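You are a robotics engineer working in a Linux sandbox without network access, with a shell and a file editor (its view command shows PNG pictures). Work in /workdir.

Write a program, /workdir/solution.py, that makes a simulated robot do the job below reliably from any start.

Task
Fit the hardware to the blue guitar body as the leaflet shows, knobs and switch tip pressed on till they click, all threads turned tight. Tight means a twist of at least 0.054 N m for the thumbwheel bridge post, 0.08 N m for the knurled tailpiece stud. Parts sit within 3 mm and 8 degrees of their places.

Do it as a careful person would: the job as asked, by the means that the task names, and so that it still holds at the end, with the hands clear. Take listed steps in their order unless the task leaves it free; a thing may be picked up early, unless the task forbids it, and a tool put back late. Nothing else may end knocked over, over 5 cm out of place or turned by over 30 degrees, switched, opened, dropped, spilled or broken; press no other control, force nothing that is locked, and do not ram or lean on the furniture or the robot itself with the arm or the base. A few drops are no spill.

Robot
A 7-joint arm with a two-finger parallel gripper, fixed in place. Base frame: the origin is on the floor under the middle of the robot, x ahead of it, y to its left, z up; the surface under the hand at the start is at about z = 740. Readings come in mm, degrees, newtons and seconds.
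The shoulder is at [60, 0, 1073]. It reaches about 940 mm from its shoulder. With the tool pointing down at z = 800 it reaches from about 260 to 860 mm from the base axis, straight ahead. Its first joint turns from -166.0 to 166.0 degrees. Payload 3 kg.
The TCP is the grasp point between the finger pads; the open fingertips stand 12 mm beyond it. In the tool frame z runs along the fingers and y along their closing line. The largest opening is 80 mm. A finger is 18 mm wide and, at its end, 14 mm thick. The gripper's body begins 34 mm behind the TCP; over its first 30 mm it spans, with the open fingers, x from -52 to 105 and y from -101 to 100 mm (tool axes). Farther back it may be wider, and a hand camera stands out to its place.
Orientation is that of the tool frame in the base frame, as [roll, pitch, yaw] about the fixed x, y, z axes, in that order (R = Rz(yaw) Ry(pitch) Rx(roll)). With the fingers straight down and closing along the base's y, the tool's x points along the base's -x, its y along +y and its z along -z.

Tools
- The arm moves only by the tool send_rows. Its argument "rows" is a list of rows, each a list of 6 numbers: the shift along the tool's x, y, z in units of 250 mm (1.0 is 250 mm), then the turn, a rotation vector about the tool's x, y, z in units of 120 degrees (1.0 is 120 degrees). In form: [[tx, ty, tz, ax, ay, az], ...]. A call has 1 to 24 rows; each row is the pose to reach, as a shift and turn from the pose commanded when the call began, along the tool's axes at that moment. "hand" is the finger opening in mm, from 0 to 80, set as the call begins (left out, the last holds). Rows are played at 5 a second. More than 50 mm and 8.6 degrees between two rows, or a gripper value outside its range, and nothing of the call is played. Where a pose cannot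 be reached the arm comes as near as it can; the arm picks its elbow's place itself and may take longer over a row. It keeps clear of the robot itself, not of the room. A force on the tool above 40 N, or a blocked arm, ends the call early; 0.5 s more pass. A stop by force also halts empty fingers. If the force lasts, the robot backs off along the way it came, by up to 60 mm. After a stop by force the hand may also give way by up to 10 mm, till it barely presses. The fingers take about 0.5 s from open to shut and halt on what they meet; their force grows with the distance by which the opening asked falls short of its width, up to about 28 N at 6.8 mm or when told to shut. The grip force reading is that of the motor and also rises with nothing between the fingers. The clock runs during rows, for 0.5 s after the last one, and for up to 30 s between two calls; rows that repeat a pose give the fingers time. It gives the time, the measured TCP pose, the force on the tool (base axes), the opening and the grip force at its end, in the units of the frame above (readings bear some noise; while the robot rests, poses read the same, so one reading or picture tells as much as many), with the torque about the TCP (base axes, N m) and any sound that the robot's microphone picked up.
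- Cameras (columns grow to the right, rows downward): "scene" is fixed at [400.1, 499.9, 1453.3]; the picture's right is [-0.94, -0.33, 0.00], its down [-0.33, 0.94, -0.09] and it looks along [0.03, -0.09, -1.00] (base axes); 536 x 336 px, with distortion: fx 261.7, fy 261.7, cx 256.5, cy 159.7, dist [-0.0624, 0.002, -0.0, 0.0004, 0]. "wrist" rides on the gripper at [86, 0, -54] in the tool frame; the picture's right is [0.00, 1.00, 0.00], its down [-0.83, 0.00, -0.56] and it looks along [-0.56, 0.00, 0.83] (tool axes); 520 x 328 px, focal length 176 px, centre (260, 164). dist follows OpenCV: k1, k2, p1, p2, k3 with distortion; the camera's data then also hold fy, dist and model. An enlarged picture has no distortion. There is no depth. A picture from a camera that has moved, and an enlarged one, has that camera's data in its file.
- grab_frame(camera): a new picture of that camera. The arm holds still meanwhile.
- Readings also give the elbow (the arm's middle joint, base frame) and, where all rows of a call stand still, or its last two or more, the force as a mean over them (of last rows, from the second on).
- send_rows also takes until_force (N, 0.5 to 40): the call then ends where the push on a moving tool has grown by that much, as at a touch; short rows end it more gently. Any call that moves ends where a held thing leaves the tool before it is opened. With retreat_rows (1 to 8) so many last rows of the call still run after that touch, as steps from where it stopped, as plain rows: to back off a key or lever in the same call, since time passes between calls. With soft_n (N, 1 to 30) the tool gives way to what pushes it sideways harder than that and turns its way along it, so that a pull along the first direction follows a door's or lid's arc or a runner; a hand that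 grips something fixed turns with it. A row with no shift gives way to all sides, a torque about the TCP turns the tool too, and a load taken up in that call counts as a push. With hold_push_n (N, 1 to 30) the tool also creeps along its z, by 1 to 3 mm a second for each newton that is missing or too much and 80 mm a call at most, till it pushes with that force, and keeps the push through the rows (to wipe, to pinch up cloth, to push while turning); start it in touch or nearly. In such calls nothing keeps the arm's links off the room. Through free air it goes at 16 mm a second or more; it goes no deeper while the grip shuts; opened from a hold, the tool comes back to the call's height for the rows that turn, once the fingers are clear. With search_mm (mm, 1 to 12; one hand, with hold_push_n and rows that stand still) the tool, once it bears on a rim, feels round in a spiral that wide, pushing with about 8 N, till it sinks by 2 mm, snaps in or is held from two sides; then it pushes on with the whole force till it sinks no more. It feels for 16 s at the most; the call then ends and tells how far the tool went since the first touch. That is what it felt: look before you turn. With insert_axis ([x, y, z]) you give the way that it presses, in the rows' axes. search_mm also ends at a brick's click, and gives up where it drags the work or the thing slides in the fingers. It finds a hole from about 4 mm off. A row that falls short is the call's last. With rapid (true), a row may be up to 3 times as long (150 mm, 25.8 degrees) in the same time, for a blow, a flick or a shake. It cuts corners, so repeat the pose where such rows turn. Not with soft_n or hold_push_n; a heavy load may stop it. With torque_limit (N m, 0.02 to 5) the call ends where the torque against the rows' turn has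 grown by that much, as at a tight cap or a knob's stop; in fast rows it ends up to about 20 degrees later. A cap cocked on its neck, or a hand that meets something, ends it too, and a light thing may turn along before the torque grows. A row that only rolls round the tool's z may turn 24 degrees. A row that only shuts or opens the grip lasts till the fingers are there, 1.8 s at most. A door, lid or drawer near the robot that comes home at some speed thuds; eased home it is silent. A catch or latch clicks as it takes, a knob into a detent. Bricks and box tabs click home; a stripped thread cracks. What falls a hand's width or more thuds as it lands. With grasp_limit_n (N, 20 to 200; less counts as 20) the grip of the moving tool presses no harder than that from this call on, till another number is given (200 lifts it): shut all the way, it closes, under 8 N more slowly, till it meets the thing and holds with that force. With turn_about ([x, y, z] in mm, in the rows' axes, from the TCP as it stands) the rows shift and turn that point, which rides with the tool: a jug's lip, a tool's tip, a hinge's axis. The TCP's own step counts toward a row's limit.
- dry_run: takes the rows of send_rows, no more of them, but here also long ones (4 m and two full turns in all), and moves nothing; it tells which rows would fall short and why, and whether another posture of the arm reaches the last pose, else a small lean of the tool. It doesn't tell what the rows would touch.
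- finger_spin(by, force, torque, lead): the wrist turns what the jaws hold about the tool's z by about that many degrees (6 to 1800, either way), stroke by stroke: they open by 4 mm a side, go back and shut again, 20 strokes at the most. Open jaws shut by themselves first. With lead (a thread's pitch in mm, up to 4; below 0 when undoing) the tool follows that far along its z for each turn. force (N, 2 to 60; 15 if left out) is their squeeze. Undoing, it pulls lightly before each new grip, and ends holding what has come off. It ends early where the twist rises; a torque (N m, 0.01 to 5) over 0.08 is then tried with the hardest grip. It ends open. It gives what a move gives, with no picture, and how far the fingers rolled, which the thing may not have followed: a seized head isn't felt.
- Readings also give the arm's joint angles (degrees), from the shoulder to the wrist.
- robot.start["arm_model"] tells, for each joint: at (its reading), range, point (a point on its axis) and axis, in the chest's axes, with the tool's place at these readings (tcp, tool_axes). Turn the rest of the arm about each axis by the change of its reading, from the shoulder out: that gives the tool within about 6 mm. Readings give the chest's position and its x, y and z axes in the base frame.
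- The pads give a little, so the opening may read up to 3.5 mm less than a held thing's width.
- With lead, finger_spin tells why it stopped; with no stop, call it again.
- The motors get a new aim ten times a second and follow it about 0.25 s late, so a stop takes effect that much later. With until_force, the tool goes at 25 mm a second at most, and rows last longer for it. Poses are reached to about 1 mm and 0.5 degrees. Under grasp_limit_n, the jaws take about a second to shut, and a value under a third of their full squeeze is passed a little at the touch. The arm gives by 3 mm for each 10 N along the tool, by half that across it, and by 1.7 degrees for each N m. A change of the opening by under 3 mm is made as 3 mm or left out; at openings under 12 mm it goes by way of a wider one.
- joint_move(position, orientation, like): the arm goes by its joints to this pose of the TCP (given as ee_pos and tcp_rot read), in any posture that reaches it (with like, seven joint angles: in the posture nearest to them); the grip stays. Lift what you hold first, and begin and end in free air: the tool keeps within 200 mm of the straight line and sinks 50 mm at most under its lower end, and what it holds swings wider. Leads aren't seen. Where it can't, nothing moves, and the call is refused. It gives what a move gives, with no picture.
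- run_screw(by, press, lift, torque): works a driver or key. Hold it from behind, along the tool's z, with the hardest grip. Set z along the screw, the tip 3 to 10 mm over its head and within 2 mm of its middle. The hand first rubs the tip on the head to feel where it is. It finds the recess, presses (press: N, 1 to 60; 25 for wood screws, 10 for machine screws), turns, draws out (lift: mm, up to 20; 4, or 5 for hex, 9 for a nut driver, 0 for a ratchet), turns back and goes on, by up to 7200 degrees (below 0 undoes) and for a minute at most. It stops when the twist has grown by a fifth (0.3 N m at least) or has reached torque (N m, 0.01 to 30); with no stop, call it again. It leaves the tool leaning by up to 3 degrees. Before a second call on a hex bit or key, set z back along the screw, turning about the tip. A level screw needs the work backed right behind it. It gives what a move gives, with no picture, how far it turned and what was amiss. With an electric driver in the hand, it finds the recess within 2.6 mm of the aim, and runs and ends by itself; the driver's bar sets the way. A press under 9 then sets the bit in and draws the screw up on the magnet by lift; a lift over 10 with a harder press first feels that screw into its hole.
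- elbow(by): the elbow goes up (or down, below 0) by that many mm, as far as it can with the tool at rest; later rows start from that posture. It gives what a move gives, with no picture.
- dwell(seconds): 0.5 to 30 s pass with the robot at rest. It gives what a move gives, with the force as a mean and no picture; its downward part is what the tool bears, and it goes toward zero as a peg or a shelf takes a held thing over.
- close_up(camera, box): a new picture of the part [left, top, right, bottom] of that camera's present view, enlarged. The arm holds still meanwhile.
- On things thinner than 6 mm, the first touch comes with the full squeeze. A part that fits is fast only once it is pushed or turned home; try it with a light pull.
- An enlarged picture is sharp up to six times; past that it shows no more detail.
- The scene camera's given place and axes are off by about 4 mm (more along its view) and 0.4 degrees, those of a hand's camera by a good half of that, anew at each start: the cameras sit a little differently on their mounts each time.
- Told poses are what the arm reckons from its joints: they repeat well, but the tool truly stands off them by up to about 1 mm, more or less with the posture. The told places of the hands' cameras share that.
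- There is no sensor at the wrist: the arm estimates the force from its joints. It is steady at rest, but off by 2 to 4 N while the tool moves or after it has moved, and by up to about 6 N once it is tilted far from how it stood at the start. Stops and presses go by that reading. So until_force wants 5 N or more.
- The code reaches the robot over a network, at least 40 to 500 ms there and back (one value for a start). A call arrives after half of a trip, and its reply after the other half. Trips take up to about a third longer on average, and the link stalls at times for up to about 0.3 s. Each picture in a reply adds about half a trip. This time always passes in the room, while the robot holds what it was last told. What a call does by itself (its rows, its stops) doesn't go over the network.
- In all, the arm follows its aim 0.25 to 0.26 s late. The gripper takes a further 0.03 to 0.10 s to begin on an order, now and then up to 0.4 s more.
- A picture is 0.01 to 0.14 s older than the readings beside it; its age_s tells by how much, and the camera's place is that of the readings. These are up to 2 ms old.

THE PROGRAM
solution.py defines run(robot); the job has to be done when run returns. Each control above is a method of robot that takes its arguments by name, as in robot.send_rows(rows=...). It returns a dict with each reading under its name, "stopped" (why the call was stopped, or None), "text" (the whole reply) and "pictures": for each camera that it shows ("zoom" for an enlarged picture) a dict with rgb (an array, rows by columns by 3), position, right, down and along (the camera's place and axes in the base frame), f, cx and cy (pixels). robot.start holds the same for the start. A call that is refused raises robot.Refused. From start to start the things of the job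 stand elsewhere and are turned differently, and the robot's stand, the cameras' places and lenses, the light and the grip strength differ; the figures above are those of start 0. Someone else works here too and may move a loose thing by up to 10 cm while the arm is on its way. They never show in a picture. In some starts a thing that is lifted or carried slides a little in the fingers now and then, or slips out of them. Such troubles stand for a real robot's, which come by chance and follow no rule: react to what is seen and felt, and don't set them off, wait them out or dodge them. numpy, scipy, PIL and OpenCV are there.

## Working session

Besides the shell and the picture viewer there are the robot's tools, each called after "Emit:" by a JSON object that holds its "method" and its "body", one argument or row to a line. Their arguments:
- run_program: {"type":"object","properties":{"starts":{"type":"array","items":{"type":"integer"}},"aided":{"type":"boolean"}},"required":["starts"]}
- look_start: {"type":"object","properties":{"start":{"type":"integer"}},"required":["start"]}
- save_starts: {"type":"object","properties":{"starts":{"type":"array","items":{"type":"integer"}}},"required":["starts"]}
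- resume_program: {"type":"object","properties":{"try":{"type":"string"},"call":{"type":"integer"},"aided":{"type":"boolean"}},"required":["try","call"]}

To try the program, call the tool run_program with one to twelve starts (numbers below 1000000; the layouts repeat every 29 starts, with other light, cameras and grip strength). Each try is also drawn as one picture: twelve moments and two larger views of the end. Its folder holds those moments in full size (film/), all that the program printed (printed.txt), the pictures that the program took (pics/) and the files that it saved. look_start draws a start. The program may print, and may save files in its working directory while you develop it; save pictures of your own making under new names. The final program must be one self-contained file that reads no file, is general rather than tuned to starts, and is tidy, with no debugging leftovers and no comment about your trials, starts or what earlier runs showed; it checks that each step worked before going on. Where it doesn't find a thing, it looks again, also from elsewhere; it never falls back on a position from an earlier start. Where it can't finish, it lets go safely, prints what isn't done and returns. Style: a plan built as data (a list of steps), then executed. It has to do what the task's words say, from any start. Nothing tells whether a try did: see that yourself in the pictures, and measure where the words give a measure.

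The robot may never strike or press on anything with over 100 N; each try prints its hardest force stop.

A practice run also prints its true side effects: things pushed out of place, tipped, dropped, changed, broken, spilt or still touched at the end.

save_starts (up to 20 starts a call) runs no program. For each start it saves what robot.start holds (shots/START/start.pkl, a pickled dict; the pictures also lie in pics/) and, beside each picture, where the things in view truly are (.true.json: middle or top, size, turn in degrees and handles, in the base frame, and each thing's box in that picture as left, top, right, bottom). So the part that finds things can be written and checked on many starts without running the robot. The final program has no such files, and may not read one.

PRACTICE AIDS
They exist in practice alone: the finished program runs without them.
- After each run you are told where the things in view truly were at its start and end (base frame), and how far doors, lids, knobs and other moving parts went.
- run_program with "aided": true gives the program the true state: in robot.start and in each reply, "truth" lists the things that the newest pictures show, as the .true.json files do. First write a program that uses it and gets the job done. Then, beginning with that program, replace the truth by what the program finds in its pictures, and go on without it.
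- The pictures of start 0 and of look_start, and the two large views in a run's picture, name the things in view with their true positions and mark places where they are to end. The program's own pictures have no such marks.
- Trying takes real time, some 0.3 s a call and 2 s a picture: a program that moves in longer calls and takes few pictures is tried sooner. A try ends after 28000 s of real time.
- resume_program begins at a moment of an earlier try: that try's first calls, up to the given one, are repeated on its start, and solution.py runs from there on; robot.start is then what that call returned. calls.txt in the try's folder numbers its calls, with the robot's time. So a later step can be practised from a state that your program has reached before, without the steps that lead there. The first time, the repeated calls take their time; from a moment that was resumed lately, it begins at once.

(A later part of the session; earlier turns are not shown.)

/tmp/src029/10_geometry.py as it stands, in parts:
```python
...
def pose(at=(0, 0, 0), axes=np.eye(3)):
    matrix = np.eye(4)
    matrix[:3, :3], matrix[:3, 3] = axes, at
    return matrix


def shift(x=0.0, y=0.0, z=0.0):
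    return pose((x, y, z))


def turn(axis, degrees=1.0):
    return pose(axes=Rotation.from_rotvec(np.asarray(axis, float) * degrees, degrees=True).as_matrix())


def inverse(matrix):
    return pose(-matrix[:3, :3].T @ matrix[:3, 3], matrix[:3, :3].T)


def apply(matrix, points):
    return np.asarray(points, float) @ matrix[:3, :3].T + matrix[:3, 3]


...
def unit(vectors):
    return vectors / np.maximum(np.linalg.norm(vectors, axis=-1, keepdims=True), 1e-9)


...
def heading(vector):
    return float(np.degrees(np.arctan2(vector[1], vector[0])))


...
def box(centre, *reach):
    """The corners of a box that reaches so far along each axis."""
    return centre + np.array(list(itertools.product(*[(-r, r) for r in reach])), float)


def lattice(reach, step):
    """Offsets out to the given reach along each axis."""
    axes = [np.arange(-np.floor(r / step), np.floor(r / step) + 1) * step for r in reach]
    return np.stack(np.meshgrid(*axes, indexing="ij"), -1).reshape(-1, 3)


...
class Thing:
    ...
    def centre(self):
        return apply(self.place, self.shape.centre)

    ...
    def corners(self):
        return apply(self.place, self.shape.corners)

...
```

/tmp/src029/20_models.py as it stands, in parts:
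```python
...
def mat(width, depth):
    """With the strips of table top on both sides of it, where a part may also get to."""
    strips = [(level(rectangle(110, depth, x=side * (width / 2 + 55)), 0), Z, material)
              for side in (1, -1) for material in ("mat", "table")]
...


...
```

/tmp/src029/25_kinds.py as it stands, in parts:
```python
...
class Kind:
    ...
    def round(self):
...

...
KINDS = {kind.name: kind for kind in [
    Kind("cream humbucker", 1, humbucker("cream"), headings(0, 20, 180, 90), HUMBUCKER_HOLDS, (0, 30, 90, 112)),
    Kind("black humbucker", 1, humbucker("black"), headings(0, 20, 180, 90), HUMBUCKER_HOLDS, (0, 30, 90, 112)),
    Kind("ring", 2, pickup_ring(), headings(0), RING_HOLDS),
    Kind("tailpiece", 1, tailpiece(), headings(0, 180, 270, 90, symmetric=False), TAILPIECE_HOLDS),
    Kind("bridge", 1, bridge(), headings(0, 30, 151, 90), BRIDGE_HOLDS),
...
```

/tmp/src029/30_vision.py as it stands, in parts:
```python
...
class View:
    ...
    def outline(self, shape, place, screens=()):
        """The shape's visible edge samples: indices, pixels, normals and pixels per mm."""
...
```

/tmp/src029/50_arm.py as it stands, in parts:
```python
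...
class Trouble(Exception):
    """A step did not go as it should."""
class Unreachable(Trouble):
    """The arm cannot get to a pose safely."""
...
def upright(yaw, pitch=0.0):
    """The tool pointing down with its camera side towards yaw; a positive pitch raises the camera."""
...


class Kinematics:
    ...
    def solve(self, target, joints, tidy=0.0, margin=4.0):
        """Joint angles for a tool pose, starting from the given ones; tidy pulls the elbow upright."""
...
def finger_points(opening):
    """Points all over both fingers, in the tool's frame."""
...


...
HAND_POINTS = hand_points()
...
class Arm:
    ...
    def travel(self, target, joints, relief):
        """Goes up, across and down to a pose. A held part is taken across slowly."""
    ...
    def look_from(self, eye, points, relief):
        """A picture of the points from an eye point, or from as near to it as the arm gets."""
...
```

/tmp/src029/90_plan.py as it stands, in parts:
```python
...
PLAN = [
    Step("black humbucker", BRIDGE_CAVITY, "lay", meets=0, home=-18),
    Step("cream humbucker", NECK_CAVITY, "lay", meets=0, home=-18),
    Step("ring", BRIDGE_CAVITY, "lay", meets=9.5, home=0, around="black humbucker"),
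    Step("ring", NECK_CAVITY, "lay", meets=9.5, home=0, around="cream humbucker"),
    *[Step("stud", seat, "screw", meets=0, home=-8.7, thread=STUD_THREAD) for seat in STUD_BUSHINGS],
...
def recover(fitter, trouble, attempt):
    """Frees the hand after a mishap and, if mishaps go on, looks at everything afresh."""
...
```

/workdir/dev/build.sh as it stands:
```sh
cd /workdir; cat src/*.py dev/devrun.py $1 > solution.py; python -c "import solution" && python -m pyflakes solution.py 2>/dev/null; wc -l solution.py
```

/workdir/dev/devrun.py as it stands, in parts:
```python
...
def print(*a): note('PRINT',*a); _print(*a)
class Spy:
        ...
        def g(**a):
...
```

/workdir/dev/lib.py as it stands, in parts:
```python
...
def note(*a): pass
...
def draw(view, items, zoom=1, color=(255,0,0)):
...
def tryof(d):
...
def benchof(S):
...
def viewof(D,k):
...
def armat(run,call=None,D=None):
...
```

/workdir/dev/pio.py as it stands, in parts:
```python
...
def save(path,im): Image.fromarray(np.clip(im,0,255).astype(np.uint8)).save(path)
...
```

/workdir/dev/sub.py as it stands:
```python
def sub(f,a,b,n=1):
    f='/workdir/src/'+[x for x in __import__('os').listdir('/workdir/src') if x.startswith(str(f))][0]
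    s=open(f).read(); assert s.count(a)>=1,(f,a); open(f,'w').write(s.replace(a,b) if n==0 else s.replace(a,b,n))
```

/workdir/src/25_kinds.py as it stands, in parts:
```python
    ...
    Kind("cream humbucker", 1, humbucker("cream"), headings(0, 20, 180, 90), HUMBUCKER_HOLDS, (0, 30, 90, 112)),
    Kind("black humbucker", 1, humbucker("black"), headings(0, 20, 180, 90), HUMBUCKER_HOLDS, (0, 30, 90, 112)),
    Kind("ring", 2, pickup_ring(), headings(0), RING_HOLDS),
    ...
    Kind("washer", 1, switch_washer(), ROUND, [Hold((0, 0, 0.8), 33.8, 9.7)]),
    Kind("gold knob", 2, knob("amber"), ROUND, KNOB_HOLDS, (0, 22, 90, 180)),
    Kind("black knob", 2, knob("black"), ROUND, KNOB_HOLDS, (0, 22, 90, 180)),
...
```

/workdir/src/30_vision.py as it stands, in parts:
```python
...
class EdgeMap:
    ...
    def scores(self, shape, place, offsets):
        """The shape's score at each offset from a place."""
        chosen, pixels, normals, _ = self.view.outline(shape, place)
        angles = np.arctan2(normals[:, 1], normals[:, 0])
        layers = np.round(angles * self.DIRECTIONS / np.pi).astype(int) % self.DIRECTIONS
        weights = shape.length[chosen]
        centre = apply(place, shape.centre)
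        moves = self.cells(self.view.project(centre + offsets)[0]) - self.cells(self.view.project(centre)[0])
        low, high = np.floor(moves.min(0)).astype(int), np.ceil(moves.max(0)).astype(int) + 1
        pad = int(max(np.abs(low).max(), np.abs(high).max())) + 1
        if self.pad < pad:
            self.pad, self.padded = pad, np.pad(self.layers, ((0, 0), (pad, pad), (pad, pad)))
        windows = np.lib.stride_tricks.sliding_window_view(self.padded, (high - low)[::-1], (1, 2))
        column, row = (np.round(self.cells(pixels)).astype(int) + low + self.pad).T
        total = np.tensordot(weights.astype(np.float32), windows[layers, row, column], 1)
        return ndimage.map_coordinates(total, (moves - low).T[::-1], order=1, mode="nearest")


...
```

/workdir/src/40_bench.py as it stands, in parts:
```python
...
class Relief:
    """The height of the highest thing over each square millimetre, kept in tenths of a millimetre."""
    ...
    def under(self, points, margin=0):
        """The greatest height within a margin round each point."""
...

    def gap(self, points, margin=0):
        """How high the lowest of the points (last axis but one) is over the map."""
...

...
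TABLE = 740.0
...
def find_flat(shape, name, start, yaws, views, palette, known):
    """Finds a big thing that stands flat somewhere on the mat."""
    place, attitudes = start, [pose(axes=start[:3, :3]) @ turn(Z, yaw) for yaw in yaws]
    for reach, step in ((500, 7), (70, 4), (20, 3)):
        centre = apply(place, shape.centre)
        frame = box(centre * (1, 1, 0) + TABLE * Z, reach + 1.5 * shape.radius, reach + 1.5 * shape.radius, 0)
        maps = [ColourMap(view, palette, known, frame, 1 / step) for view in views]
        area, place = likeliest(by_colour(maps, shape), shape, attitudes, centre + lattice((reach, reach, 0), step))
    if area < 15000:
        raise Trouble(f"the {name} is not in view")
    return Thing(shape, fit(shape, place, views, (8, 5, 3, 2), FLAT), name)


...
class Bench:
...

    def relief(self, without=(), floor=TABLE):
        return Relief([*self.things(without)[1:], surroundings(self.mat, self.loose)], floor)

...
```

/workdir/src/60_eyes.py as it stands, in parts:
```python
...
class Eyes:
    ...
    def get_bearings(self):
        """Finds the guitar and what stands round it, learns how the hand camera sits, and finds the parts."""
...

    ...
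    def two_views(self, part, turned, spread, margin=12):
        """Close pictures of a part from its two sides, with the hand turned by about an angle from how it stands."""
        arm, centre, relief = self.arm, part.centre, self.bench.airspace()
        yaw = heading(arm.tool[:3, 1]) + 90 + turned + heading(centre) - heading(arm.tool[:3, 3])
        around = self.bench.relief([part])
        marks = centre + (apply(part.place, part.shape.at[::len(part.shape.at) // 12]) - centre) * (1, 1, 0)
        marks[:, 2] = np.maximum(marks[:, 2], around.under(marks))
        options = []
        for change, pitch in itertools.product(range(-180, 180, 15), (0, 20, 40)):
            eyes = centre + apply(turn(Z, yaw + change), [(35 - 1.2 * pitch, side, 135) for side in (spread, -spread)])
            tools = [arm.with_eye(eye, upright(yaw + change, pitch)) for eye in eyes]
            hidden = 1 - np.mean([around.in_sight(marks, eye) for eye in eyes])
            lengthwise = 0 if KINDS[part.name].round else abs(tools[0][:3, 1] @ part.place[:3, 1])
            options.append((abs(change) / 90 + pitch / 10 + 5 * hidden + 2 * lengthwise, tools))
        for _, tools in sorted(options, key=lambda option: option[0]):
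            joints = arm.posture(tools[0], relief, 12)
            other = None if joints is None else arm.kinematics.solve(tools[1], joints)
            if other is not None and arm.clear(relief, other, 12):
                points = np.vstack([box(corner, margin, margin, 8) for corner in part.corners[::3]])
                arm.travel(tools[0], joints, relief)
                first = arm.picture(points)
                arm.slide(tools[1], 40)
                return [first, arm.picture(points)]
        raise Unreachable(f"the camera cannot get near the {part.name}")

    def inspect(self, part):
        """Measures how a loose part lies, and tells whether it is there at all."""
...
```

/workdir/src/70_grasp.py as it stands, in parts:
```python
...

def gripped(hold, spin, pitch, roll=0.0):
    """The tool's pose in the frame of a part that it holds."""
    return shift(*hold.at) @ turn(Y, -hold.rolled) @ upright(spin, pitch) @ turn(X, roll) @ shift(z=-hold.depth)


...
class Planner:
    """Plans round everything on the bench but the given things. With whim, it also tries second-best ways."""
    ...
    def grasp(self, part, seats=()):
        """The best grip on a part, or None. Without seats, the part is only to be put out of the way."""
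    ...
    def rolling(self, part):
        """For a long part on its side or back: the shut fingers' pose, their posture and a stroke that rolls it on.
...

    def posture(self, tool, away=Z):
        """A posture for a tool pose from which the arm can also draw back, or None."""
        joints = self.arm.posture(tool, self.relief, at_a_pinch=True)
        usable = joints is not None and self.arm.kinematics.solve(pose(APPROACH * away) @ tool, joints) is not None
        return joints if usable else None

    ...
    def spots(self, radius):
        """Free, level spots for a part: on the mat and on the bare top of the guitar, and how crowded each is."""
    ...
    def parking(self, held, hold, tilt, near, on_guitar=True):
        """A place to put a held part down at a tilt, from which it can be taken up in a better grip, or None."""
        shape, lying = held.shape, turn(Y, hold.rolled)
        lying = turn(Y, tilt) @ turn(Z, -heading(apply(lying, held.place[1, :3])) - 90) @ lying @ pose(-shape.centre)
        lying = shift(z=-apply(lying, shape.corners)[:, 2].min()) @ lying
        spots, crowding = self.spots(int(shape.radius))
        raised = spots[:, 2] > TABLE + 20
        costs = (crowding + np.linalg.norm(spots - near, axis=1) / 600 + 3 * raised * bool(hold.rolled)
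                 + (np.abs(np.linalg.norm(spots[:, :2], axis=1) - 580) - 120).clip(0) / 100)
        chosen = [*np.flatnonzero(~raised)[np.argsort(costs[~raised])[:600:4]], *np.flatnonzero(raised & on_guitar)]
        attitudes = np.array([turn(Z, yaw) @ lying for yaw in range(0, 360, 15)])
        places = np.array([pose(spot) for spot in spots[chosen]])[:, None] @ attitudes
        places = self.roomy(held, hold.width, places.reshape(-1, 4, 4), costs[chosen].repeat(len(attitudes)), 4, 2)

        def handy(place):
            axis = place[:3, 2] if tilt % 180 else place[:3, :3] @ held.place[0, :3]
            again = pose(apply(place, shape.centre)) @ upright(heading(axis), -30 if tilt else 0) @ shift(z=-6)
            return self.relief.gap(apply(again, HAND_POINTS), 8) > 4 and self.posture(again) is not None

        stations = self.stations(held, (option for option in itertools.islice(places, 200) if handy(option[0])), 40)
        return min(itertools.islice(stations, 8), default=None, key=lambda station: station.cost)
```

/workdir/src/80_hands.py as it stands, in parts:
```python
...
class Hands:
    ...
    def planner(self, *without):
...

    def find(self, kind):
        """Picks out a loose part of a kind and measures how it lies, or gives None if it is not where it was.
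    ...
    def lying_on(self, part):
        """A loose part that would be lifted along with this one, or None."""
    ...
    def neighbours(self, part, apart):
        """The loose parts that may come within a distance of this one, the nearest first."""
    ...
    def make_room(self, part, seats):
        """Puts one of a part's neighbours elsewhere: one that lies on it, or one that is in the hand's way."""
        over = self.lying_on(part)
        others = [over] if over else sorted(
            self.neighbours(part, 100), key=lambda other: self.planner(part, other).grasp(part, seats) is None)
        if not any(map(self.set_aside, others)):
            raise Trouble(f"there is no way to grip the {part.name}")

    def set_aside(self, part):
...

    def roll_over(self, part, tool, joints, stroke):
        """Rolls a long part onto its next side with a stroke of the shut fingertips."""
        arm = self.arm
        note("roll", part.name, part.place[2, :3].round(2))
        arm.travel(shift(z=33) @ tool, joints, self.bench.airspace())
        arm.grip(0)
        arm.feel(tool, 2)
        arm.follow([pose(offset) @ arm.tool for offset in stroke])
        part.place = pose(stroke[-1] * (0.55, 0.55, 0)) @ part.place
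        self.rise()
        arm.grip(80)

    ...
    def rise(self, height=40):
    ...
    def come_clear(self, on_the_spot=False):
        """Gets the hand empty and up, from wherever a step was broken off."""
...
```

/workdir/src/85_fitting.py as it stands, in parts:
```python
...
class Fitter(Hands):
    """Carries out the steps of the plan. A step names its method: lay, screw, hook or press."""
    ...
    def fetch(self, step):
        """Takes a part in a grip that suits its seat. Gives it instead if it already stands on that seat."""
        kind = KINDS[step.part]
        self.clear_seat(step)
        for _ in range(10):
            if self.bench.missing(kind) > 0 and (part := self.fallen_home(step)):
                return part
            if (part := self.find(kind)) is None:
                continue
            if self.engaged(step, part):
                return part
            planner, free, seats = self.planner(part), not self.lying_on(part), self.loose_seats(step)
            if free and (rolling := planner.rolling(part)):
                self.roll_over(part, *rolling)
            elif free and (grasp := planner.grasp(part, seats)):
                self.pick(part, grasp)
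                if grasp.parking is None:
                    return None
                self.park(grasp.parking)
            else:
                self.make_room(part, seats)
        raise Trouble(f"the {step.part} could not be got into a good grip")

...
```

```bash
cd /workdir; cp -r src /tmp/src032; cat > /tmp/p1.py <<'EOF'
exec(open('/workdir/dev/sub.py').read())
sub(30,'''        chosen, pixels, normals, _ = self.view.outline(shape, place)
        angles''','''        chosen, pixels, normals, _ = self.view.outline(shape, place)
        if not len(chosen):
            return np.zeros(len(offsets))
        angles''')
sub(30,'''        centre = apply(place, shape.centre)
        moves =''','''        centre = apply(place, shape.at[chosen]).mean(0)
        moves =''')
EOF
python /tmp/p1.py; cat > /tmp/t2.py <<'EOF'
exec(open('/workdir/dev/lib.py').read())
D=tryof('032_start55'); v=viewof(D,206); b=benchof(v.state)
ims=[]
for k in (1,2,3,206):
    w=viewof(D,k); w.camera=w.camera
    im=draw(w,[(t.shape,t.place) for t in b.others]+[(p.shape,p.place) for p in b.loose if p.name=='tailpiece'])
    ims.append(cv2.resize(im,(780,492)))
save('/tmp/o.png',np.vstack([np.hstack(ims[:2]),np.hstack(ims[2:])]))
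EOF
OMP_NUM_THREADS=1 python /tmp/t2.py; grep -n -i "leaflet\|tail" runs/032_start55/notes.txt | head -30; ls runs/032_start55
```

```text
8:#76 p20 t104 found tailpiece [360 776 747] 84 0.8
147:#668 p96 t1209 STEP 9 tailpiece rss 351
148:#668 p96 t1209 PRINT The tailpiece is not where it was.
150:#675 p98 t1217 confirm tailpiece [-2.3 0 6.6] [-3.4 -0.8 -1] 85 768
151:#687 p101 t1231 found tailpiece [359 775 749] 88 0.95
152:#695 p103 t1244 inspect tailpiece ([359 775.8 749] 89 [0.55 0.59 0.98])
153:#695 p103 t1244 pick tailpiece 89 w 12 (-2 20 6) 26 cost 1.4 tool [-0.25 -0.18 -0.95] held [-0 -1 -0] [20.7 6 5.1] park 90
156:#700 p104 t1255 PRINT Trouble: the tailpiece does not show under the fingers.
158:#709 p106 t1266 STEP 9 tailpiece rss 351
159:#717 p108 t1277 inspect tailpiece None
160:#717 p108 t1277 PRINT The tailpiece is not where it was.
162:#725 p110 t1285 confirm tailpiece [0.2 3.4 -4.7] [-0.9 -0.3 0.2] 54 444
163:#737 p113 t1300 found tailpiece [426 753 749] 89 0.84
164:#744 p115 t1318 inspect tailpiece ([424.9 752.8 748] 96 [0.48 0.6 0.83])
165:#753 p117 t1330 inspect tailpiece ([425.1 752.5 747.9] 96 [0.51 0.51 0.78])
170:#779 p121 t1374 PRINT The tailpiece is not where it was.
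172:#786 p123 t1382 confirm tailpiece [1.4 2.4 -5.6] [0.4 0.6 -0.3] 43 420
173:#798 p126 t1394 found tailpiece [426 753 748] 88 0.99
174:#798 p126 t1394 PRINT The tailpiece is not where it was.
176:#806 p128 t1407 confirm tailpiece [1.2 2.5 -7.1] [-0.5 0.6 -0.3] 36 299
178:#935 p161 t1559 PRINT Trouble: no tailpiece can be found.
180:#945 p163 t1605 STEP 9 tailpiece rss 489
182:#952 p165 t1612 confirm tailpiece [1.2 2.3 -7.1] [-0 0.1 -0.6] 44 399
183:#1066 p195 t1737 found tailpiece [426 753 749] 89 0.88
184:#1074 p197 t1780 inspect tailpiece ([427 752.9 749.6] 86 [0.45 0.49 0.75])
185:#1083 p199 t1790 inspect tailpiece ([425.6 753.1 754.5] 105 [0.39 0.34 0.38])
186:#1083 p199 t1790 PRINT The tailpiece is not where it was.
188:#1091 p201 t1801 confirm tailpiece [1.1 2.2 -6.7] [-0.5 -0.1 -0.2] 41 399
189:#1103 p204 t1813 found tailpiece [426 753 749] 88 0.96
190:#1110 p206 t1824 inspect tailpiece ([425.9 752.3 748.8] 93 [0.48 0.6 0.92])
calls.txt
film
film.png
log.pkl
mycalls.txt
notes.txt
pics
printed.txt
solution.py
```

View /tmp/o.png

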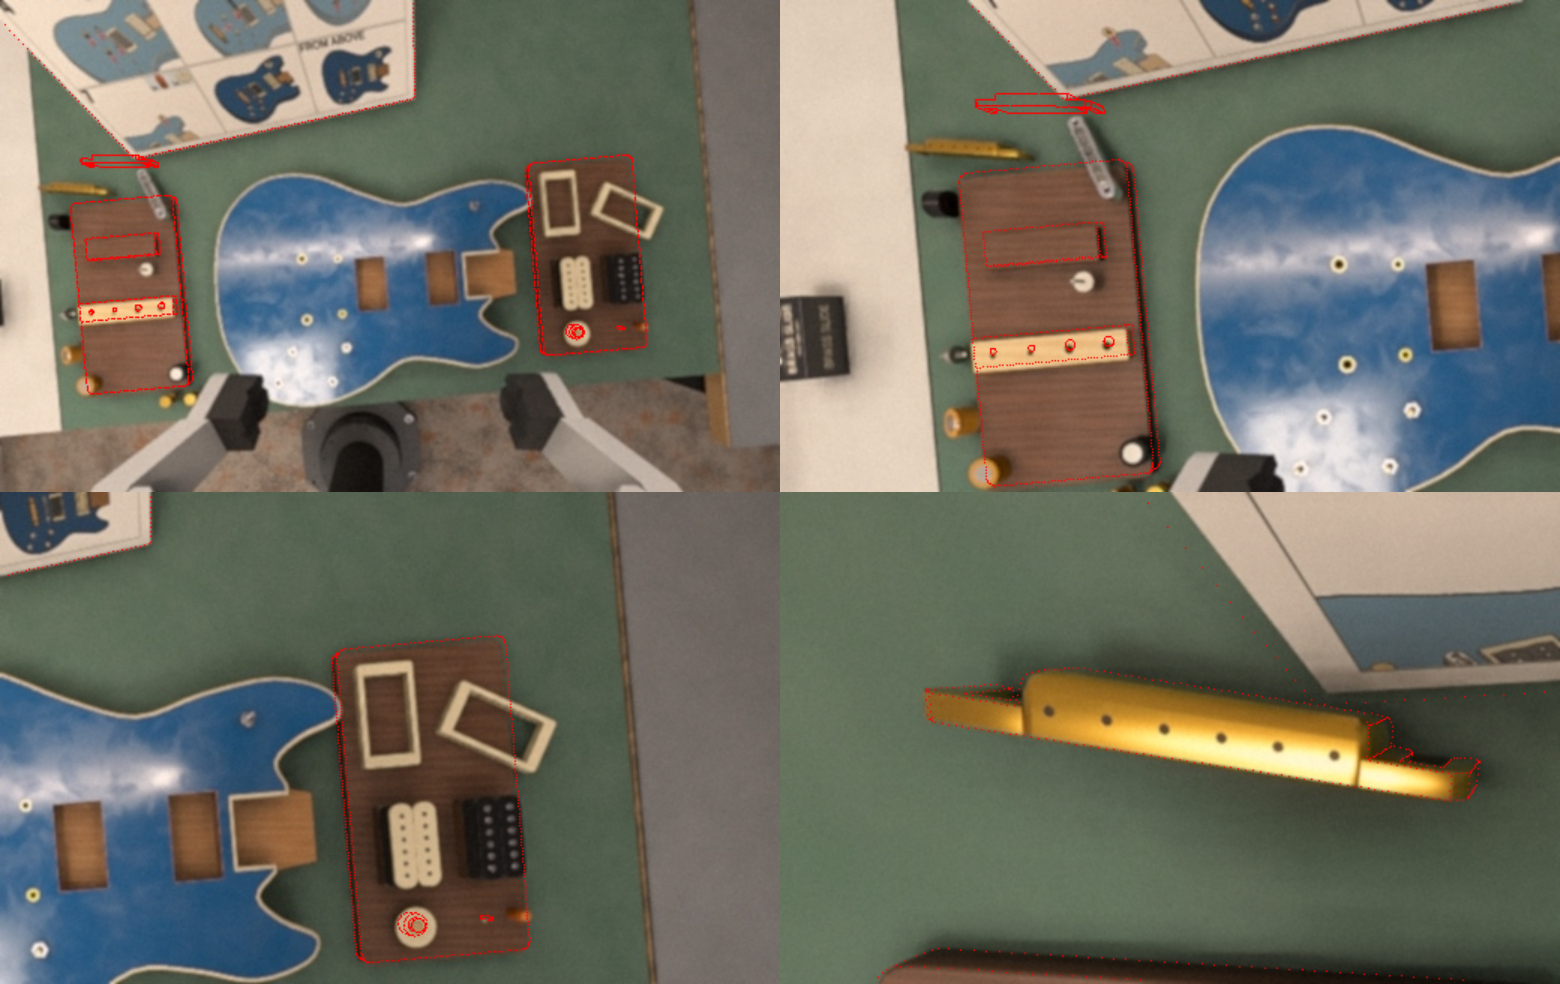

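```bash
cd /workdir; for d in runs/0{18,19,2[0-9],32}_start*; do [ -f $d/notes.txt ] && echo "$d: $(grep -c 'not where' $d/notes.txt) $(grep 'PRINT' $d/notes.txt | sed 's/.*PRINT //' | cut -c1-60 | sort | uniq -c | sort -rn | head -3 | tr -s ' ' | tr '\n' ';')"; done | cut -c1-220; awk '/STEP 14/,/STEP 15/' runs/032_start56/notes.txt | cut -c1-200
```

```text
runs/018_start11: 0  1 All the hardware is fitted.;
runs/018_start12: 1  1 Trouble: the post does not show under the fingers.; 1 The post is not where it was.; 1 All the hardware is fitted.;
runs/018_start14: 0  1 All the hardware is fitted.;
runs/018_start17: 2  1 Trouble: the stud does not show under the fingers.; 1 Trouble: the ring slipped out of the fingers.; 1 The stud is not where it was.;
runs/018_start18: 0  1 All the hardware is fitted.;
runs/018_start4: 1  1 Trouble: the stud does not show under the fingers.; 1 The stud is not where it was.; 1 All the hardware is fitted.;
runs/018_start7: 1  1 Trouble: the post does not show under the fingers.; 1 Trouble: the arm fell short (None).; 1 The post is not where it was.;
runs/018_start9: 0  1 All the hardware is fitted.;
runs/021_start20: 0 
runs/021_start21: 0 
runs/021_start23: 0 
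runs/021_start24: 0 
runs/021_start26: 0 
runs/021_start27: 0 
runs/022_start23: 1  2 Trouble: no tailpiece can be found.; 1 Trouble: the fingers did not get a proper hold of the tailpi; 1 The tailpiece is not where it was.;
runs/022_start24: 9  9 The bridge is not where it was.; 2 Trouble: no bridge can be found.; 1 Trouble: the bridge slipped out of the fingers.;
runs/024_start23: 0  1 Trouble: the washer does not sit as it should.;
runs/024_start24: 0 
runs/025_start24: 0 
runs/025_start26: 1  1 Trouble: the cream humbucker slipped out of the fingers.; 1 The cream humbucker is not where it was.;
runs/026_start24: 0 
runs/027_start24: 0 
runs/028_start24: 0 
runs/029_start24: 2  5 Trouble: the ring does not go onto its seat.; 2 Trouble: the ring slipped out of the fingers.; 2 The ring is not where it was.;
runs/032_start49: 1  1 Trouble: the ring does not show under the fingers.; 1 The ring is not where it was.; 1 All the hardware is fitted.;
runs/032_start50: 0  1 All the hardware is fitted.;
runs/032_start52: 3  1 Trouble: the tailpiece slipped out of the fingers.; 1 Trouble: the guitar is not where it was.; 1 Trouble: the cream humbucker slipped out of the fingers.;
runs/032_start53: 1  1 Trouble: the black knob slipped out of the fingers.; 1 The black knob is not where it was.; 1 All the hardware is fitted.;
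runs/032_start55: 7  7 The tailpiece is not where it was.; 4 Trouble: there is no way to grip the tailpiece.; 2 Trouble: no tailpiece can be found.;
runs/032_start56: 0  1 Trouble: the washer does not go onto its seat.; 1 All the hardware is fitted.;
#892 p140 t1582 STEP 14 washer rss 336
#900 p142 t1594 inspect washer ([591.5 18.4 757.8] 0 [0.68 0.77 1.6])
#900 p142 t1594 pick washer 0 w 33.8 (0 0 0.8) 47.8 cost 0 tool [-0 0 -1] held [0 0 -1] [0 -0 10.5] park None
#905 p143 t1600 glance [-0.1 0.5 0] 169 179
#917 p145 t1618 grip [1.6 0 0.5] [-0.1 0.8 0] (0.75 0.79)
#919 p146 t1619 register [-0.56 0.52 -0.17] 144 249
#922 p146 t1626 lowered [0.7 -0.3] 5.2
#931 p148 t1636 grip [0.1 0.1 -0.2] [0.2 11.7 -0] (0.34 0.66)
#933 p149 t1637 register [0.2 -0.03 -0.02] 159 267
#936 p149 t1644 lowered [-0.1 -0.4] 5.3
#937 p149 t1649 searched 4.5
#946 p151 t1659 grip [-0.2 -0 -3.1] [0 23.5 -0] (0.12 0.22)
#948 p152 t1660 register [-0.2 0.11 0.11] 137 259
#950 p152 t1666 lowered [0.2 0.4] 4.3
#951 p152 t1672 searched 4.4
#952 p152 t1674 at lay < carry_out < _carry2
#952 p152 t1674 PRINT Trouble: the washer does not go onto its seat.
#965 p154 t1695 measured [483.9 358.9 783.6] [1036 1757]
#965 p154 t1695 STEP 14 washer rss 336
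#972 p156 t1703 inspect washer ([651.9 334.8 788.1] 13 [0.67 0.82 1.38])
#972 p156 t1703 pick washer 13 w 33.8 (0 0 0.8) 47.8 cost 0.1 tool [0.22 0 -0.98] held [0 0 -1] [-0.1 -0 10.8] park None
#977 p157 t1711 glance [-0 0.1 0] 167 194
#989 p159 t1727 grip [0.3 0.1 -0.1] [0.1 0.8 -0] (0.73 0.73)
#991 p160 t1728 register [-0.7 1.28 -0.24] 125 244
#994 p160 t1736 lowered [-0.1 -0.1] 2.2
#1003 p162 t1747 register [0.1 -0.31 0.1] 102 229
#1003 p162 t1747 confirm washer [-0.3 0.4 0.7] [0.6 0.9 0] 279 369
#1003 p162 t1747 STEP 15 tip rss 336
```

```bash
cd /workdir; cat > /tmp/p2.py <<'EOF'
exec(open('/workdir/dev/sub.py').read())
sub(60,'''        options = []
        for change, pitch in itertools.product(range(-180, 180, 15), (0, 20, 40)):''','''        points, options = np.vstack([box(corner, margin, margin, 8) for corner in part.corners[::3]]), []
        for change, pitch in itertools.product(range(-180, 180, 15), (0, 20, 40)):''')
sub(60,'''                points = np.vstack([box(corner, margin, margin, 8) for corner in part.corners[::3]])
                arm.travel(tools[0]''','''                arm.travel(tools[0]''')
sub(60,'''        raise Unreachable(f"the camera cannot get near the {part.name}")
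''','''        eyes = centre + apply(turn(Z, heading(centre)), [(-40 - turned / 2, side, 150) for side in (spread, -spread)])
        return [arm.look_from(eye, points, relief) for eye in eyes]
''')
sub(70,'''    def posture(self, tool, away=Z):''','''    def shoving(self, part):
        """The same as rolling, for a stroke that pushes a hemmed-in part towards the open and towards easy reach."""
        points, outline, relief, options = apply(part.place, part.shape.at), Relief([part], 0), self.relief, []
        bottom, run, backs = points[:, 2].min(), np.linspace(0, 40, 16), np.arange(0, part.shape.radius + 40, 2)
        for ahead, across in (turn(Z, way)[:3, :2].T for way in range(0, 360, 15)):
            goal = part.centre + 35 * ahead
            if (relief.gap(points + run[3:-2, None, None] * ahead).min() < -2 or relief.under(goal) < bottom - 12
                    or apply(inverse(self.bench.mat.place), goal)[1] < self.bench.mat.shape.corners[:, 1].min() + 40):
                continue
            crowding = (relief.under(goal + lattice((110, 110, 0), 10)) - bottom).clip(0, 100).mean()
            for aside, lean, yaw in itertools.product((0, 0.6, -0.6), (0, 20, 40), range(0, 360, 30)):
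                cost = crowding / 10 + awkwardness(goal) + abs(aside) / 2 + lean / 60 + self.whim * self.chance.random()
                attitude = turn(unit(np.cross(goal, Z)), lean) @ upright(yaw)
                options.append((cost, ahead, aside * part.shape.radius * across, attitude))
        for _, ahead, aside, attitude in sorted(options, key=lambda option: option[0]):
            hand, tips = apply(attitude, HAND_POINTS), apply(attitude, finger_points(0))
            line = part.centre + aside + (bottom + 2.5 - tips[:, 2].min() - part.centre[2]) * Z - backs[:, None] * ahead
            if (outline.gap(line[:, None] + tips) < -2).any():
                start = line[:np.flatnonzero(outline.gap(line[:, None] + tips, 3) < 0)[-1] + 2][-1]
                path, tool = start + run[::3, None, None] * ahead, pose(start) @ attitude
                if (relief.gap(path + tips, 3).min() > 1 and relief.gap(path + hand, 5).min() > 4
                        and (joints := self.posture(tool)) is not None
                        and self.arm.kinematics.solve(pose(run[-1] * ahead) @ tool, joints) is not None):
                    return tool, joints, np.outer(run, ahead)
        return None

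    def posture(self, tool, away=Z):''')
sub(70,'''def gripped(hold''','''def awkwardness(points):
    """How far points lie outside the arm's easy reach, as a cost."""
    return (np.abs(np.linalg.norm(points[..., :2], axis=-1) - 580) - 120).clip(0) / 100


def gripped(hold''')
sub(70,'''        costs = (crowding + np.linalg.norm(spots - near, axis=1) / 600 + 3 * raised * bool(hold.rolled)
                 + (np.abs(np.linalg.norm(spots[:, :2], axis=1) - 580) - 120).clip(0) / 100)
''','''        costs = crowding + awkwardness(spots) + np.linalg.norm(spots - near, axis=1) / 600
        costs += 3 * raised * bool(hold.rolled)
''')
sub(80,'''        """Puts one of a part's neighbours elsewhere: one that lies on it, or one that is in the hand's way."""
        over = self.lying_on(part)
        others = [over] if over else sorted(
            self.neighbours(part, 100), key=lambda other: self.planner(part, other).grasp(part, seats) is None)
        if not any(map(self.set_aside, others)):
            raise Trouble(f"there is no way to grip the {part.name}")
''','''        """Takes away what lies on a part or is in the hand's way, or else pushes the part into the open."""
        over, others = self.lying_on(part), self.neighbours(part, 100)
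        culprits = [over] if over else (other for other in others if self.planner(part, other).grasp(part, seats))
        if any(map(self.set_aside, culprits)):
            return
        if shoving := self.planner(part).shoving(part):
            self.push(part, *shoving)
        elif not any(map(self.set_aside, others)):
            raise Trouble(f"there is no way to grip the {part.name}")
''')
sub(80,'''    def roll_over(self, part, tool, joints, stroke):
        """Rolls a long part onto its next side with a stroke of the shut fingertips."""
        arm = self.arm
        note("roll", part.name, part.place[2, :3].round(2))''','''    def push(self, part, tool, joints, stroke):
        """Rolls or shoves a part with a stroke of the shut fingertips."""
        arm = self.arm
        note("push", part.name, part.place[2, :3].round(2), stroke[-1].round(), tool[:3, 2].round(2))''')
sub(85,'self.roll_over(part, *rolling)','self.push(part, *rolling)')
EOF
python /tmp/p2.py; cat > /tmp/t3.py <<'EOF'
exec(open('/workdir/dev/lib.py').read())
D=tryof('032_start55'); v=viewof(D,206); b=benchof(v.state); arm=armat('032_start55',1110,D)
p=[q for q in b.loose if q.name=='tailpiece'][0]; print(p.centre.round(),p.place[:3,:3].round(2))
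seats=b.guitar@np.array([shift(-95.5,0,1.6)])
for it in range(3):
    P=Planner(arm,b,[p]); t=time.time(); R=P.rolling(p); g=P.grasp(p,seats); print('roll',R is not None,'grasp',g and (g.hold.at,g.tool[:3,2].round(2)),round(time.time()-t,1))
    if g: break
    t=time.time(); S=P.shoving(p); print(round(time.time()-t,1), S and (S[0][:3,3].round(), (S[0][:3,3]-p.centre).round(), S[0][:3,2].round(2),S[0][:3,0].round(2), S[1].round(), S[2][-1].round()))
    if not S: break
    p.place=pose(S[2][-1]*0.85)@p.place
EOF
OMP_NUM_THREADS=1 python /tmp/t3.py
```

```text
[426. 753. 749.] [[ 0.02 -0.64  0.77]
 [ 0.02  0.77  0.64]
 [-1.    0.    0.03]]
roll False grasp None 0.2
0.9 (array([466., 694., 758.]), array([ 40., -59.,   9.]), array([ 0.16,  0.3 , -0.94]), array([-0.84, -0.45, -0.29]), array([60., 64.,  0., 70.,  2., 25., 28.]), array([-35.,  20.,   0.]))
roll False grasp None 0.4
1.0 (array([446., 721., 758.]), array([ 49., -49.,   9.]), array([ 0.14,  0.31, -0.94]), array([-0.85, -0.46, -0.28]), array([62., 67.,  0., 64.,  2., 28., 30.]), array([-28.,  28.,   0.]))
roll False grasp ((-2, 0, 6.0), array([-0.01,  0.33, -0.94])) 0.7
```

```bash
cd /workdir; cat > /tmp/p3.py <<'EOF'
exec(open('/workdir/dev/sub.py').read())
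sub(70,'''                    or apply(inverse(self.bench.mat.place), goal)[1] < self.bench.mat.shape.corners[:, 1].min() + 40):''','''                    or self.bench.from_edge(goal) < min(self.bench.from_edge(part.centre), 55)):''')
sub(40,'''    def relief(self, without=(), floor=TABLE):''','''    def from_edge(self, point):
        """How far inside the mat's nearest edge a point is."""
        return (self.mat.shape.solids[0].points.max(0) - np.abs(apply(inverse(self.mat.place), point)))[:2].min()

    def relief(self, without=(), floor=TABLE):''')
EOF
python /tmp/p3.py; OMP_NUM_THREADS=1 python /tmp/t3.py; cat dev/devrun.py | head -70; ls dev/*.py
```

```text
[426. 753. 749.] [[ 0.02 -0.64  0.77]
 [ 0.02  0.77  0.64]
 [-1.    0.    0.03]]
roll False grasp None 0.3
0.9 (array([466., 694., 758.]), array([ 40., -59.,   9.]), array([ 0.16,  0.3 , -0.94]), array([-0.84, -0.45, -0.29]), array([60., 64.,  0., 70.,  2., 25., 28.]), array([-35.,  20.,   0.]))
roll False grasp None 0.4
1.0 (array([445., 725., 758.]), array([ 48., -45.,   9.]), array([ 0.14,  0.31, -0.94]), array([-0.85, -0.46, -0.28]), array([62., 68.,  0., 63.,  2., 29., 30.]), array([-39.,  10.,   0.]))
roll False grasp ((-2, np.int64(-10), 6.0), array([ 0.16,  0.13, -0.98])) 2.3


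# ---- dev only ----
import resource, pickle, time, traceback
_S={}
def _fmt(a):
    if isinstance(a,(tuple,list)): return '('+' '.join(map(_fmt,a))+')'
    if isinstance(a,np.ndarray): return '['+' '.join('%g'%v for v in a.ravel())+']'
    return '%g'%a if isinstance(a,(float,np.floating)) else str(a)
def note(*a):
    s=_S.get('spy')
    if s: s.f.write('#%d p%d t%.0f '%(s.n,len(s.pics),s.last['t'])+' '.join(map(_fmt,a))+'\n'); s.f.flush()
_print=print
def print(*a): note('PRINT',*a); _print(*a)
class Spy:
    def __init__(s,robot):
        s._r=robot; s.start=robot.start; s.Refused=robot.Refused; s.pics=[]; s.last=robot.start; s.n=0; s.f=open('notes.txt','w'); s.c=open('mycalls.txt','w'); s.states=[]; s.cpu=time.process_time()
    def __getattr__(s,k):
        f=getattr(s._r,k)
        def g(**a):
            cpu=time.process_time()-s.cpu
            try: r=f(**a)
            except s.Refused as e: note('REFUSED',k,str(e)[:60],[round(v) for v in s.last['joint angles']],np.round(a.get('like',[]))); raise
            s.n+=1; s.cpu=time.process_time()
            if 'ee_pos' in r: s.last=r
            q=s.last; b={x:(len(y) if x=='rows' else y) for x,y in a.items() if x not in('position','orientation','like','box','camera')}
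            s.c.write(f"#{s.n} t{q['t']:.1f} cpu{cpu:.1f} {k} {b} {q['ee_pos']} {q['tcp_rot']} F{q['contact_force']} w{q['width']} q{[round(v) for v in q['joint angles']]} {r.get('heard') or ''} {(r.get('stopped') or '')[:110]}\n"); s.c.flush()
            if r.get('heard'): note('heard',r['heard'])
            for p in r.get('pictures',{}).values():
                q=dict(p); q['jpg']=cv2.imencode('.jpg',q.pop('rgb')[...,::-1],[1,97])[1]
                s.pics.append((s.n,q,{k:s.last[k] for k in('ee_pos','tcp_rot','width','joint angles')},_state()))
            return r
        return g
def _state():
    F=_S.get('F')
    if not F or F.bench.mat is None: return None
    b=F.bench; th=lambda L:[(t.name,t.place.copy()) for t in L]
    return dict(mat=(b.mat.place,np.ptp(b.mat.shape.solids[0].points,axis=0)[:2]),guitar=b.guitar,others=[(t.name,t.place.copy(),BOARDS.index(t.shape) if t.name=='board' else -1) for t in b.others],loose=th(b.loose),fitted=th(b.fitted),held=F.arm.held and (F.arm.held.name,F.arm.held.place),corr=F.arm.correction,done=[PLAN.index(k) for k in F.done])
_init,_carry,_run=Fitter.__init__,Fitter.carry_out,run
def _init2(self,robot): _init(self,robot); _S['F']=self
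def _carry2(self,step):
    note('STEP',PLAN.index(step),step.part,'rss',resource.getrusage(0).ru_maxrss//1024); _S['spy'].states.append((_S['spy'].n,PLAN.index(step),_state()))
    try: _carry(self,step)
    except Exception as e: note('at' if isinstance(e,Trouble) else 'CRASH '+traceback.format_exc()[-600:],' < '.join(f'{f.name}' for f in traceback.extract_tb(e.__traceback__)[::-1][:5])); raise
Fitter.__init__,Fitter.carry_out=_init2,_carry2
def run(robot):
    s=_S['spy']=Spy(robot)
    try: _run(s)
    except Exception: note('CRASH',traceback.format_exc()); _print(traceback.format_exc()[-500:])
    finally:
        note('END cpu',round(time.process_time()),'rss',resource.getrusage(0).ru_maxrss//1024); pickle.dump(dict(pics=s.pics,states=s.states,start={a:b for a,b in s.start.items() if a!='pictures'}),open('log.pkl','wb'))
dev/ba.py
dev/base0.py
dev/collect.py
dev/collect2.py
dev/devrun.py
dev/exp1.py
dev/exp10.py
dev/exp2.py
dev/exp3.py
dev/exp4.py
dev/exp5.py
dev/exp6.py
dev/exp7.py
dev/exp8.py
dev/exp9.py
dev/expbase.py
dev/lib.py
dev/near.py
dev/pio.py
dev/see.py
dev/sub.py
dev/t_find.py
dev/t_furn.py
dev/t_grasp.py
dev/t_leaf.py
dev/t_loc.py
dev/t_locrep.py
dev/t_mat.py
dev/t_plan.py
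dev/t_show.py
dev/train0.py
dev/train1.py
dev/train2.py
dev/truth.py
```

```bash
cd /workdir; cat > dev/exp11.py <<'EOF'


# ---- experiment: forced shoves ----
def _run(robot):
    F=Fitter(robot); F.eyes.get_bearings()
    step=[s for s in PLAN if s.part=='tailpiece'][0]
    for a in range(3):
        try:
            F.fetch(step); note('fetched'); F.come_clear(); break
        except Trouble as t: recover(F,t,0)
    for name in ('bridge','ring','black humbucker','gold knob','post','tip'):
        try:
            p=F.find(KINDS[name])
            if p is None: continue
            before=p.centre; S=F.planner(p).shoving(p)
            if not S: note('no shove',name); continue
            F.push(p,*S); est=p.centre; ok=F.eyes.inspect(p)
            note('shoved',name,ok,(p.centre-before).round(),(p.centre-est).round())
        except Trouble as t: recover(F,t,0)
    F.rise(80)
EOF
sh dev/build.sh dev/exp11.py
```

```text
2732 solution.py
```

Emit:
{"method": "run_program", "body": {
  "starts": [55,12]
}}

```text
start 55: the program ran to its end; ended at 647 s after 387 calls; force stops 0; side effects: none; picture: runs/033_start55/film.png
truly, at the start (base frame, mm): blue guitar body middle [530.0, 352.0, 771.0], turned -45.0 degrees; cream humbucker middle [709.0, 144.0, 763.0], turned -45.0 degrees; pickup ring middle [790.0, 226.0, 752.0], turned -45.0 degrees; black humbucker middle [759.0, 93.0, 763.0], turned -45.0 degrees; pickup ring middle [844.0, 145.0, 752.0], turned -164.0 degrees; guitar bridge middle [424.0, 684.0, 755.0], turned -20.0 degrees; gold tailpiece middle [358.0, 776.0, 749.0], turned -144.0 degrees; switch washer middle [661.0, 88.0, 758.0], turned -45.0 degrees; thumbwheel bridge post middle [208.0, 671.0, 748.0], turned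 -135.0 degrees; knurled tailpiece stud middle [238.0, 450.0, 752.0], turned 73.0 degrees; thumbwheel bridge post middle [338.0, 617.0, 761.0], turned 94.0 degrees; knurled tailpiece stud middle [213.0, 475.0, 752.0], turned -58.0 degrees; gold volume knob middle [170.0, 626.0, 751.0], turned 60.0 degrees; black tone knob middle [307.0, 761.0, 752.0], turned -151.0 degrees; gold volume knob middle [157.0, 576.0, 756.0], turned 129.0 degrees; black tone knob middle [253.0, 488.0, 756.0], turned 140.0 degrees
truly, at the end (base frame, mm): blue guitar body middle [530.0, 352.0, 771.0], turned -45.0 degrees; cream humbucker middle [708.0, 144.0, 763.0], turned -45.0 degrees; pickup ring middle [782.0, 194.0, 752.0], turned -57.0 degrees; black humbucker middle [725.0, 86.0, 763.0], turned -37.0 degrees; pickup ring middle [844.0, 145.0, 753.0], turned -164.0 degrees; guitar bridge middle [422.0, 689.0, 753.0], turned 20.0 degrees; gold tailpiece middle [432.0, 833.0, 749.0], turned -150.0 degrees; switch washer middle [661.0, 88.0, 758.0], turned -45.0 degrees; black tone knob middle [229.0, 565.0, 761.0], turned -60.0 degrees; gold volume knob middle [173.0, 546.0, 756.0], turned 132.0 degrees; black tone knob middle [253.0, 488.0, 756.0], turned 140.0 degrees; switch tip middle [692.0, 26.0, 757.0], turned 69.0 degrees; pickup parts board middle [759.0, 144.0, 750.0], turned -45.0 degrees; cream pickup coil middle [1057.0, -166.0, 754.0], turned -45.0 degrees; black pickup coil middle [1082.0, -141.0, 754.0], turned -45.0 degrees; maple spacer middle [1121.0, -103.0, 759.0], turned -45.0 degrees
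The tailpiece is not where it was.
Trouble: there is no way to grip the tailpiece.
Trouble: there is no way to grip the tailpiece.
Trouble: there is no way to grip the tailpiece.

start 12: the program ran to its end; ended at 392 s after 235 calls; force stops 0; side effects: none; picture: runs/033_start12/film.png
truly, at the start (base frame, mm): blue guitar body middle [465.0, -3.0, 771.0], turned -92.0 degrees; cream humbucker middle [398.0, -295.0, 763.0], turned -89.0 degrees; pickup ring middle [521.0, -277.0, 752.0], turned 101.0 degrees; black humbucker middle [402.0, -400.0, 763.0], turned 146.0 degrees; pickup ring middle [509.0, -405.0, 752.0], turned -151.0 degrees; guitar bridge middle [542.0, 261.0, 755.0], turned -112.0 degrees; gold tailpiece middle [498.0, 352.0, 763.0], turned -109.0 degrees; switch washer middle [325.0, -303.0, 758.0], turned -89.0 degrees; thumbwheel bridge post middle [335.0, 404.0, 761.0], turned 41.0 degrees; knurled tailpiece stud middle [288.0, 330.0, 752.0], turned 177.0 degrees; thumbwheel bridge post middle [385.0, 391.0, 761.0], turned -107.0 degrees; knurled tailpiece stud middle [343.0, 304.0, 761.0], turned -98.0 degrees; gold volume knob middle [562.0, 417.0, 754.0], turned -44.0 degrees; black tone knob middle [381.0, 294.0, 756.0], turned -148.0 degrees; gold volume knob middle [469.0, 292.0, 756.0], turned 151.0 degrees; black tone knob middle [328.0, 264.0, 756.0], turned 158.0 degrees
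truly, at the end (base frame, mm): blue guitar body middle [465.0, -3.0, 771.0], turned -92.0 degrees; cream humbucker middle [398.0, -296.0, 763.0], turned -89.0 degrees; pickup ring middle [530.0, -309.0, 752.0], turned 101.0 degrees; black humbucker middle [397.0, -435.0, 759.0], turned 159.0 degrees; pickup ring middle [509.0, -405.0, 752.0], turned -151.0 degrees; guitar bridge middle [563.0, 243.0, 753.0], turned -152.0 degrees; gold tailpiece middle [674.0, 321.0, 746.0], turned -90.0 degrees; switch washer middle [325.0, -303.0, 758.0], turned -89.0 degrees; thumbwheel bridge post middle [353.0, 379.0, 757.0], turned 90.0 degrees; knurled tailpiece stud middle [288.0, 330.0, 752.0], turned 177.0 degrees; thumbwheel bridge post middle [385.0, 391.0, 761.0], turned -107.0 degrees; knurled tailpiece stud middle [343.0, 304.0, 761.0], turned -98.0 degrees; gold volume knob middle [562.0, 418.0, 753.0], turned -45.0 degrees; black tone knob middle [381.0, 294.0, 756.0], turned -148.0 degrees; gold volume knob middle [452.0, 322.0, 756.0], turned 154.0 degrees; black tone knob middle [328.0, 264.0, 756.0], turned 158.0 degrees
```

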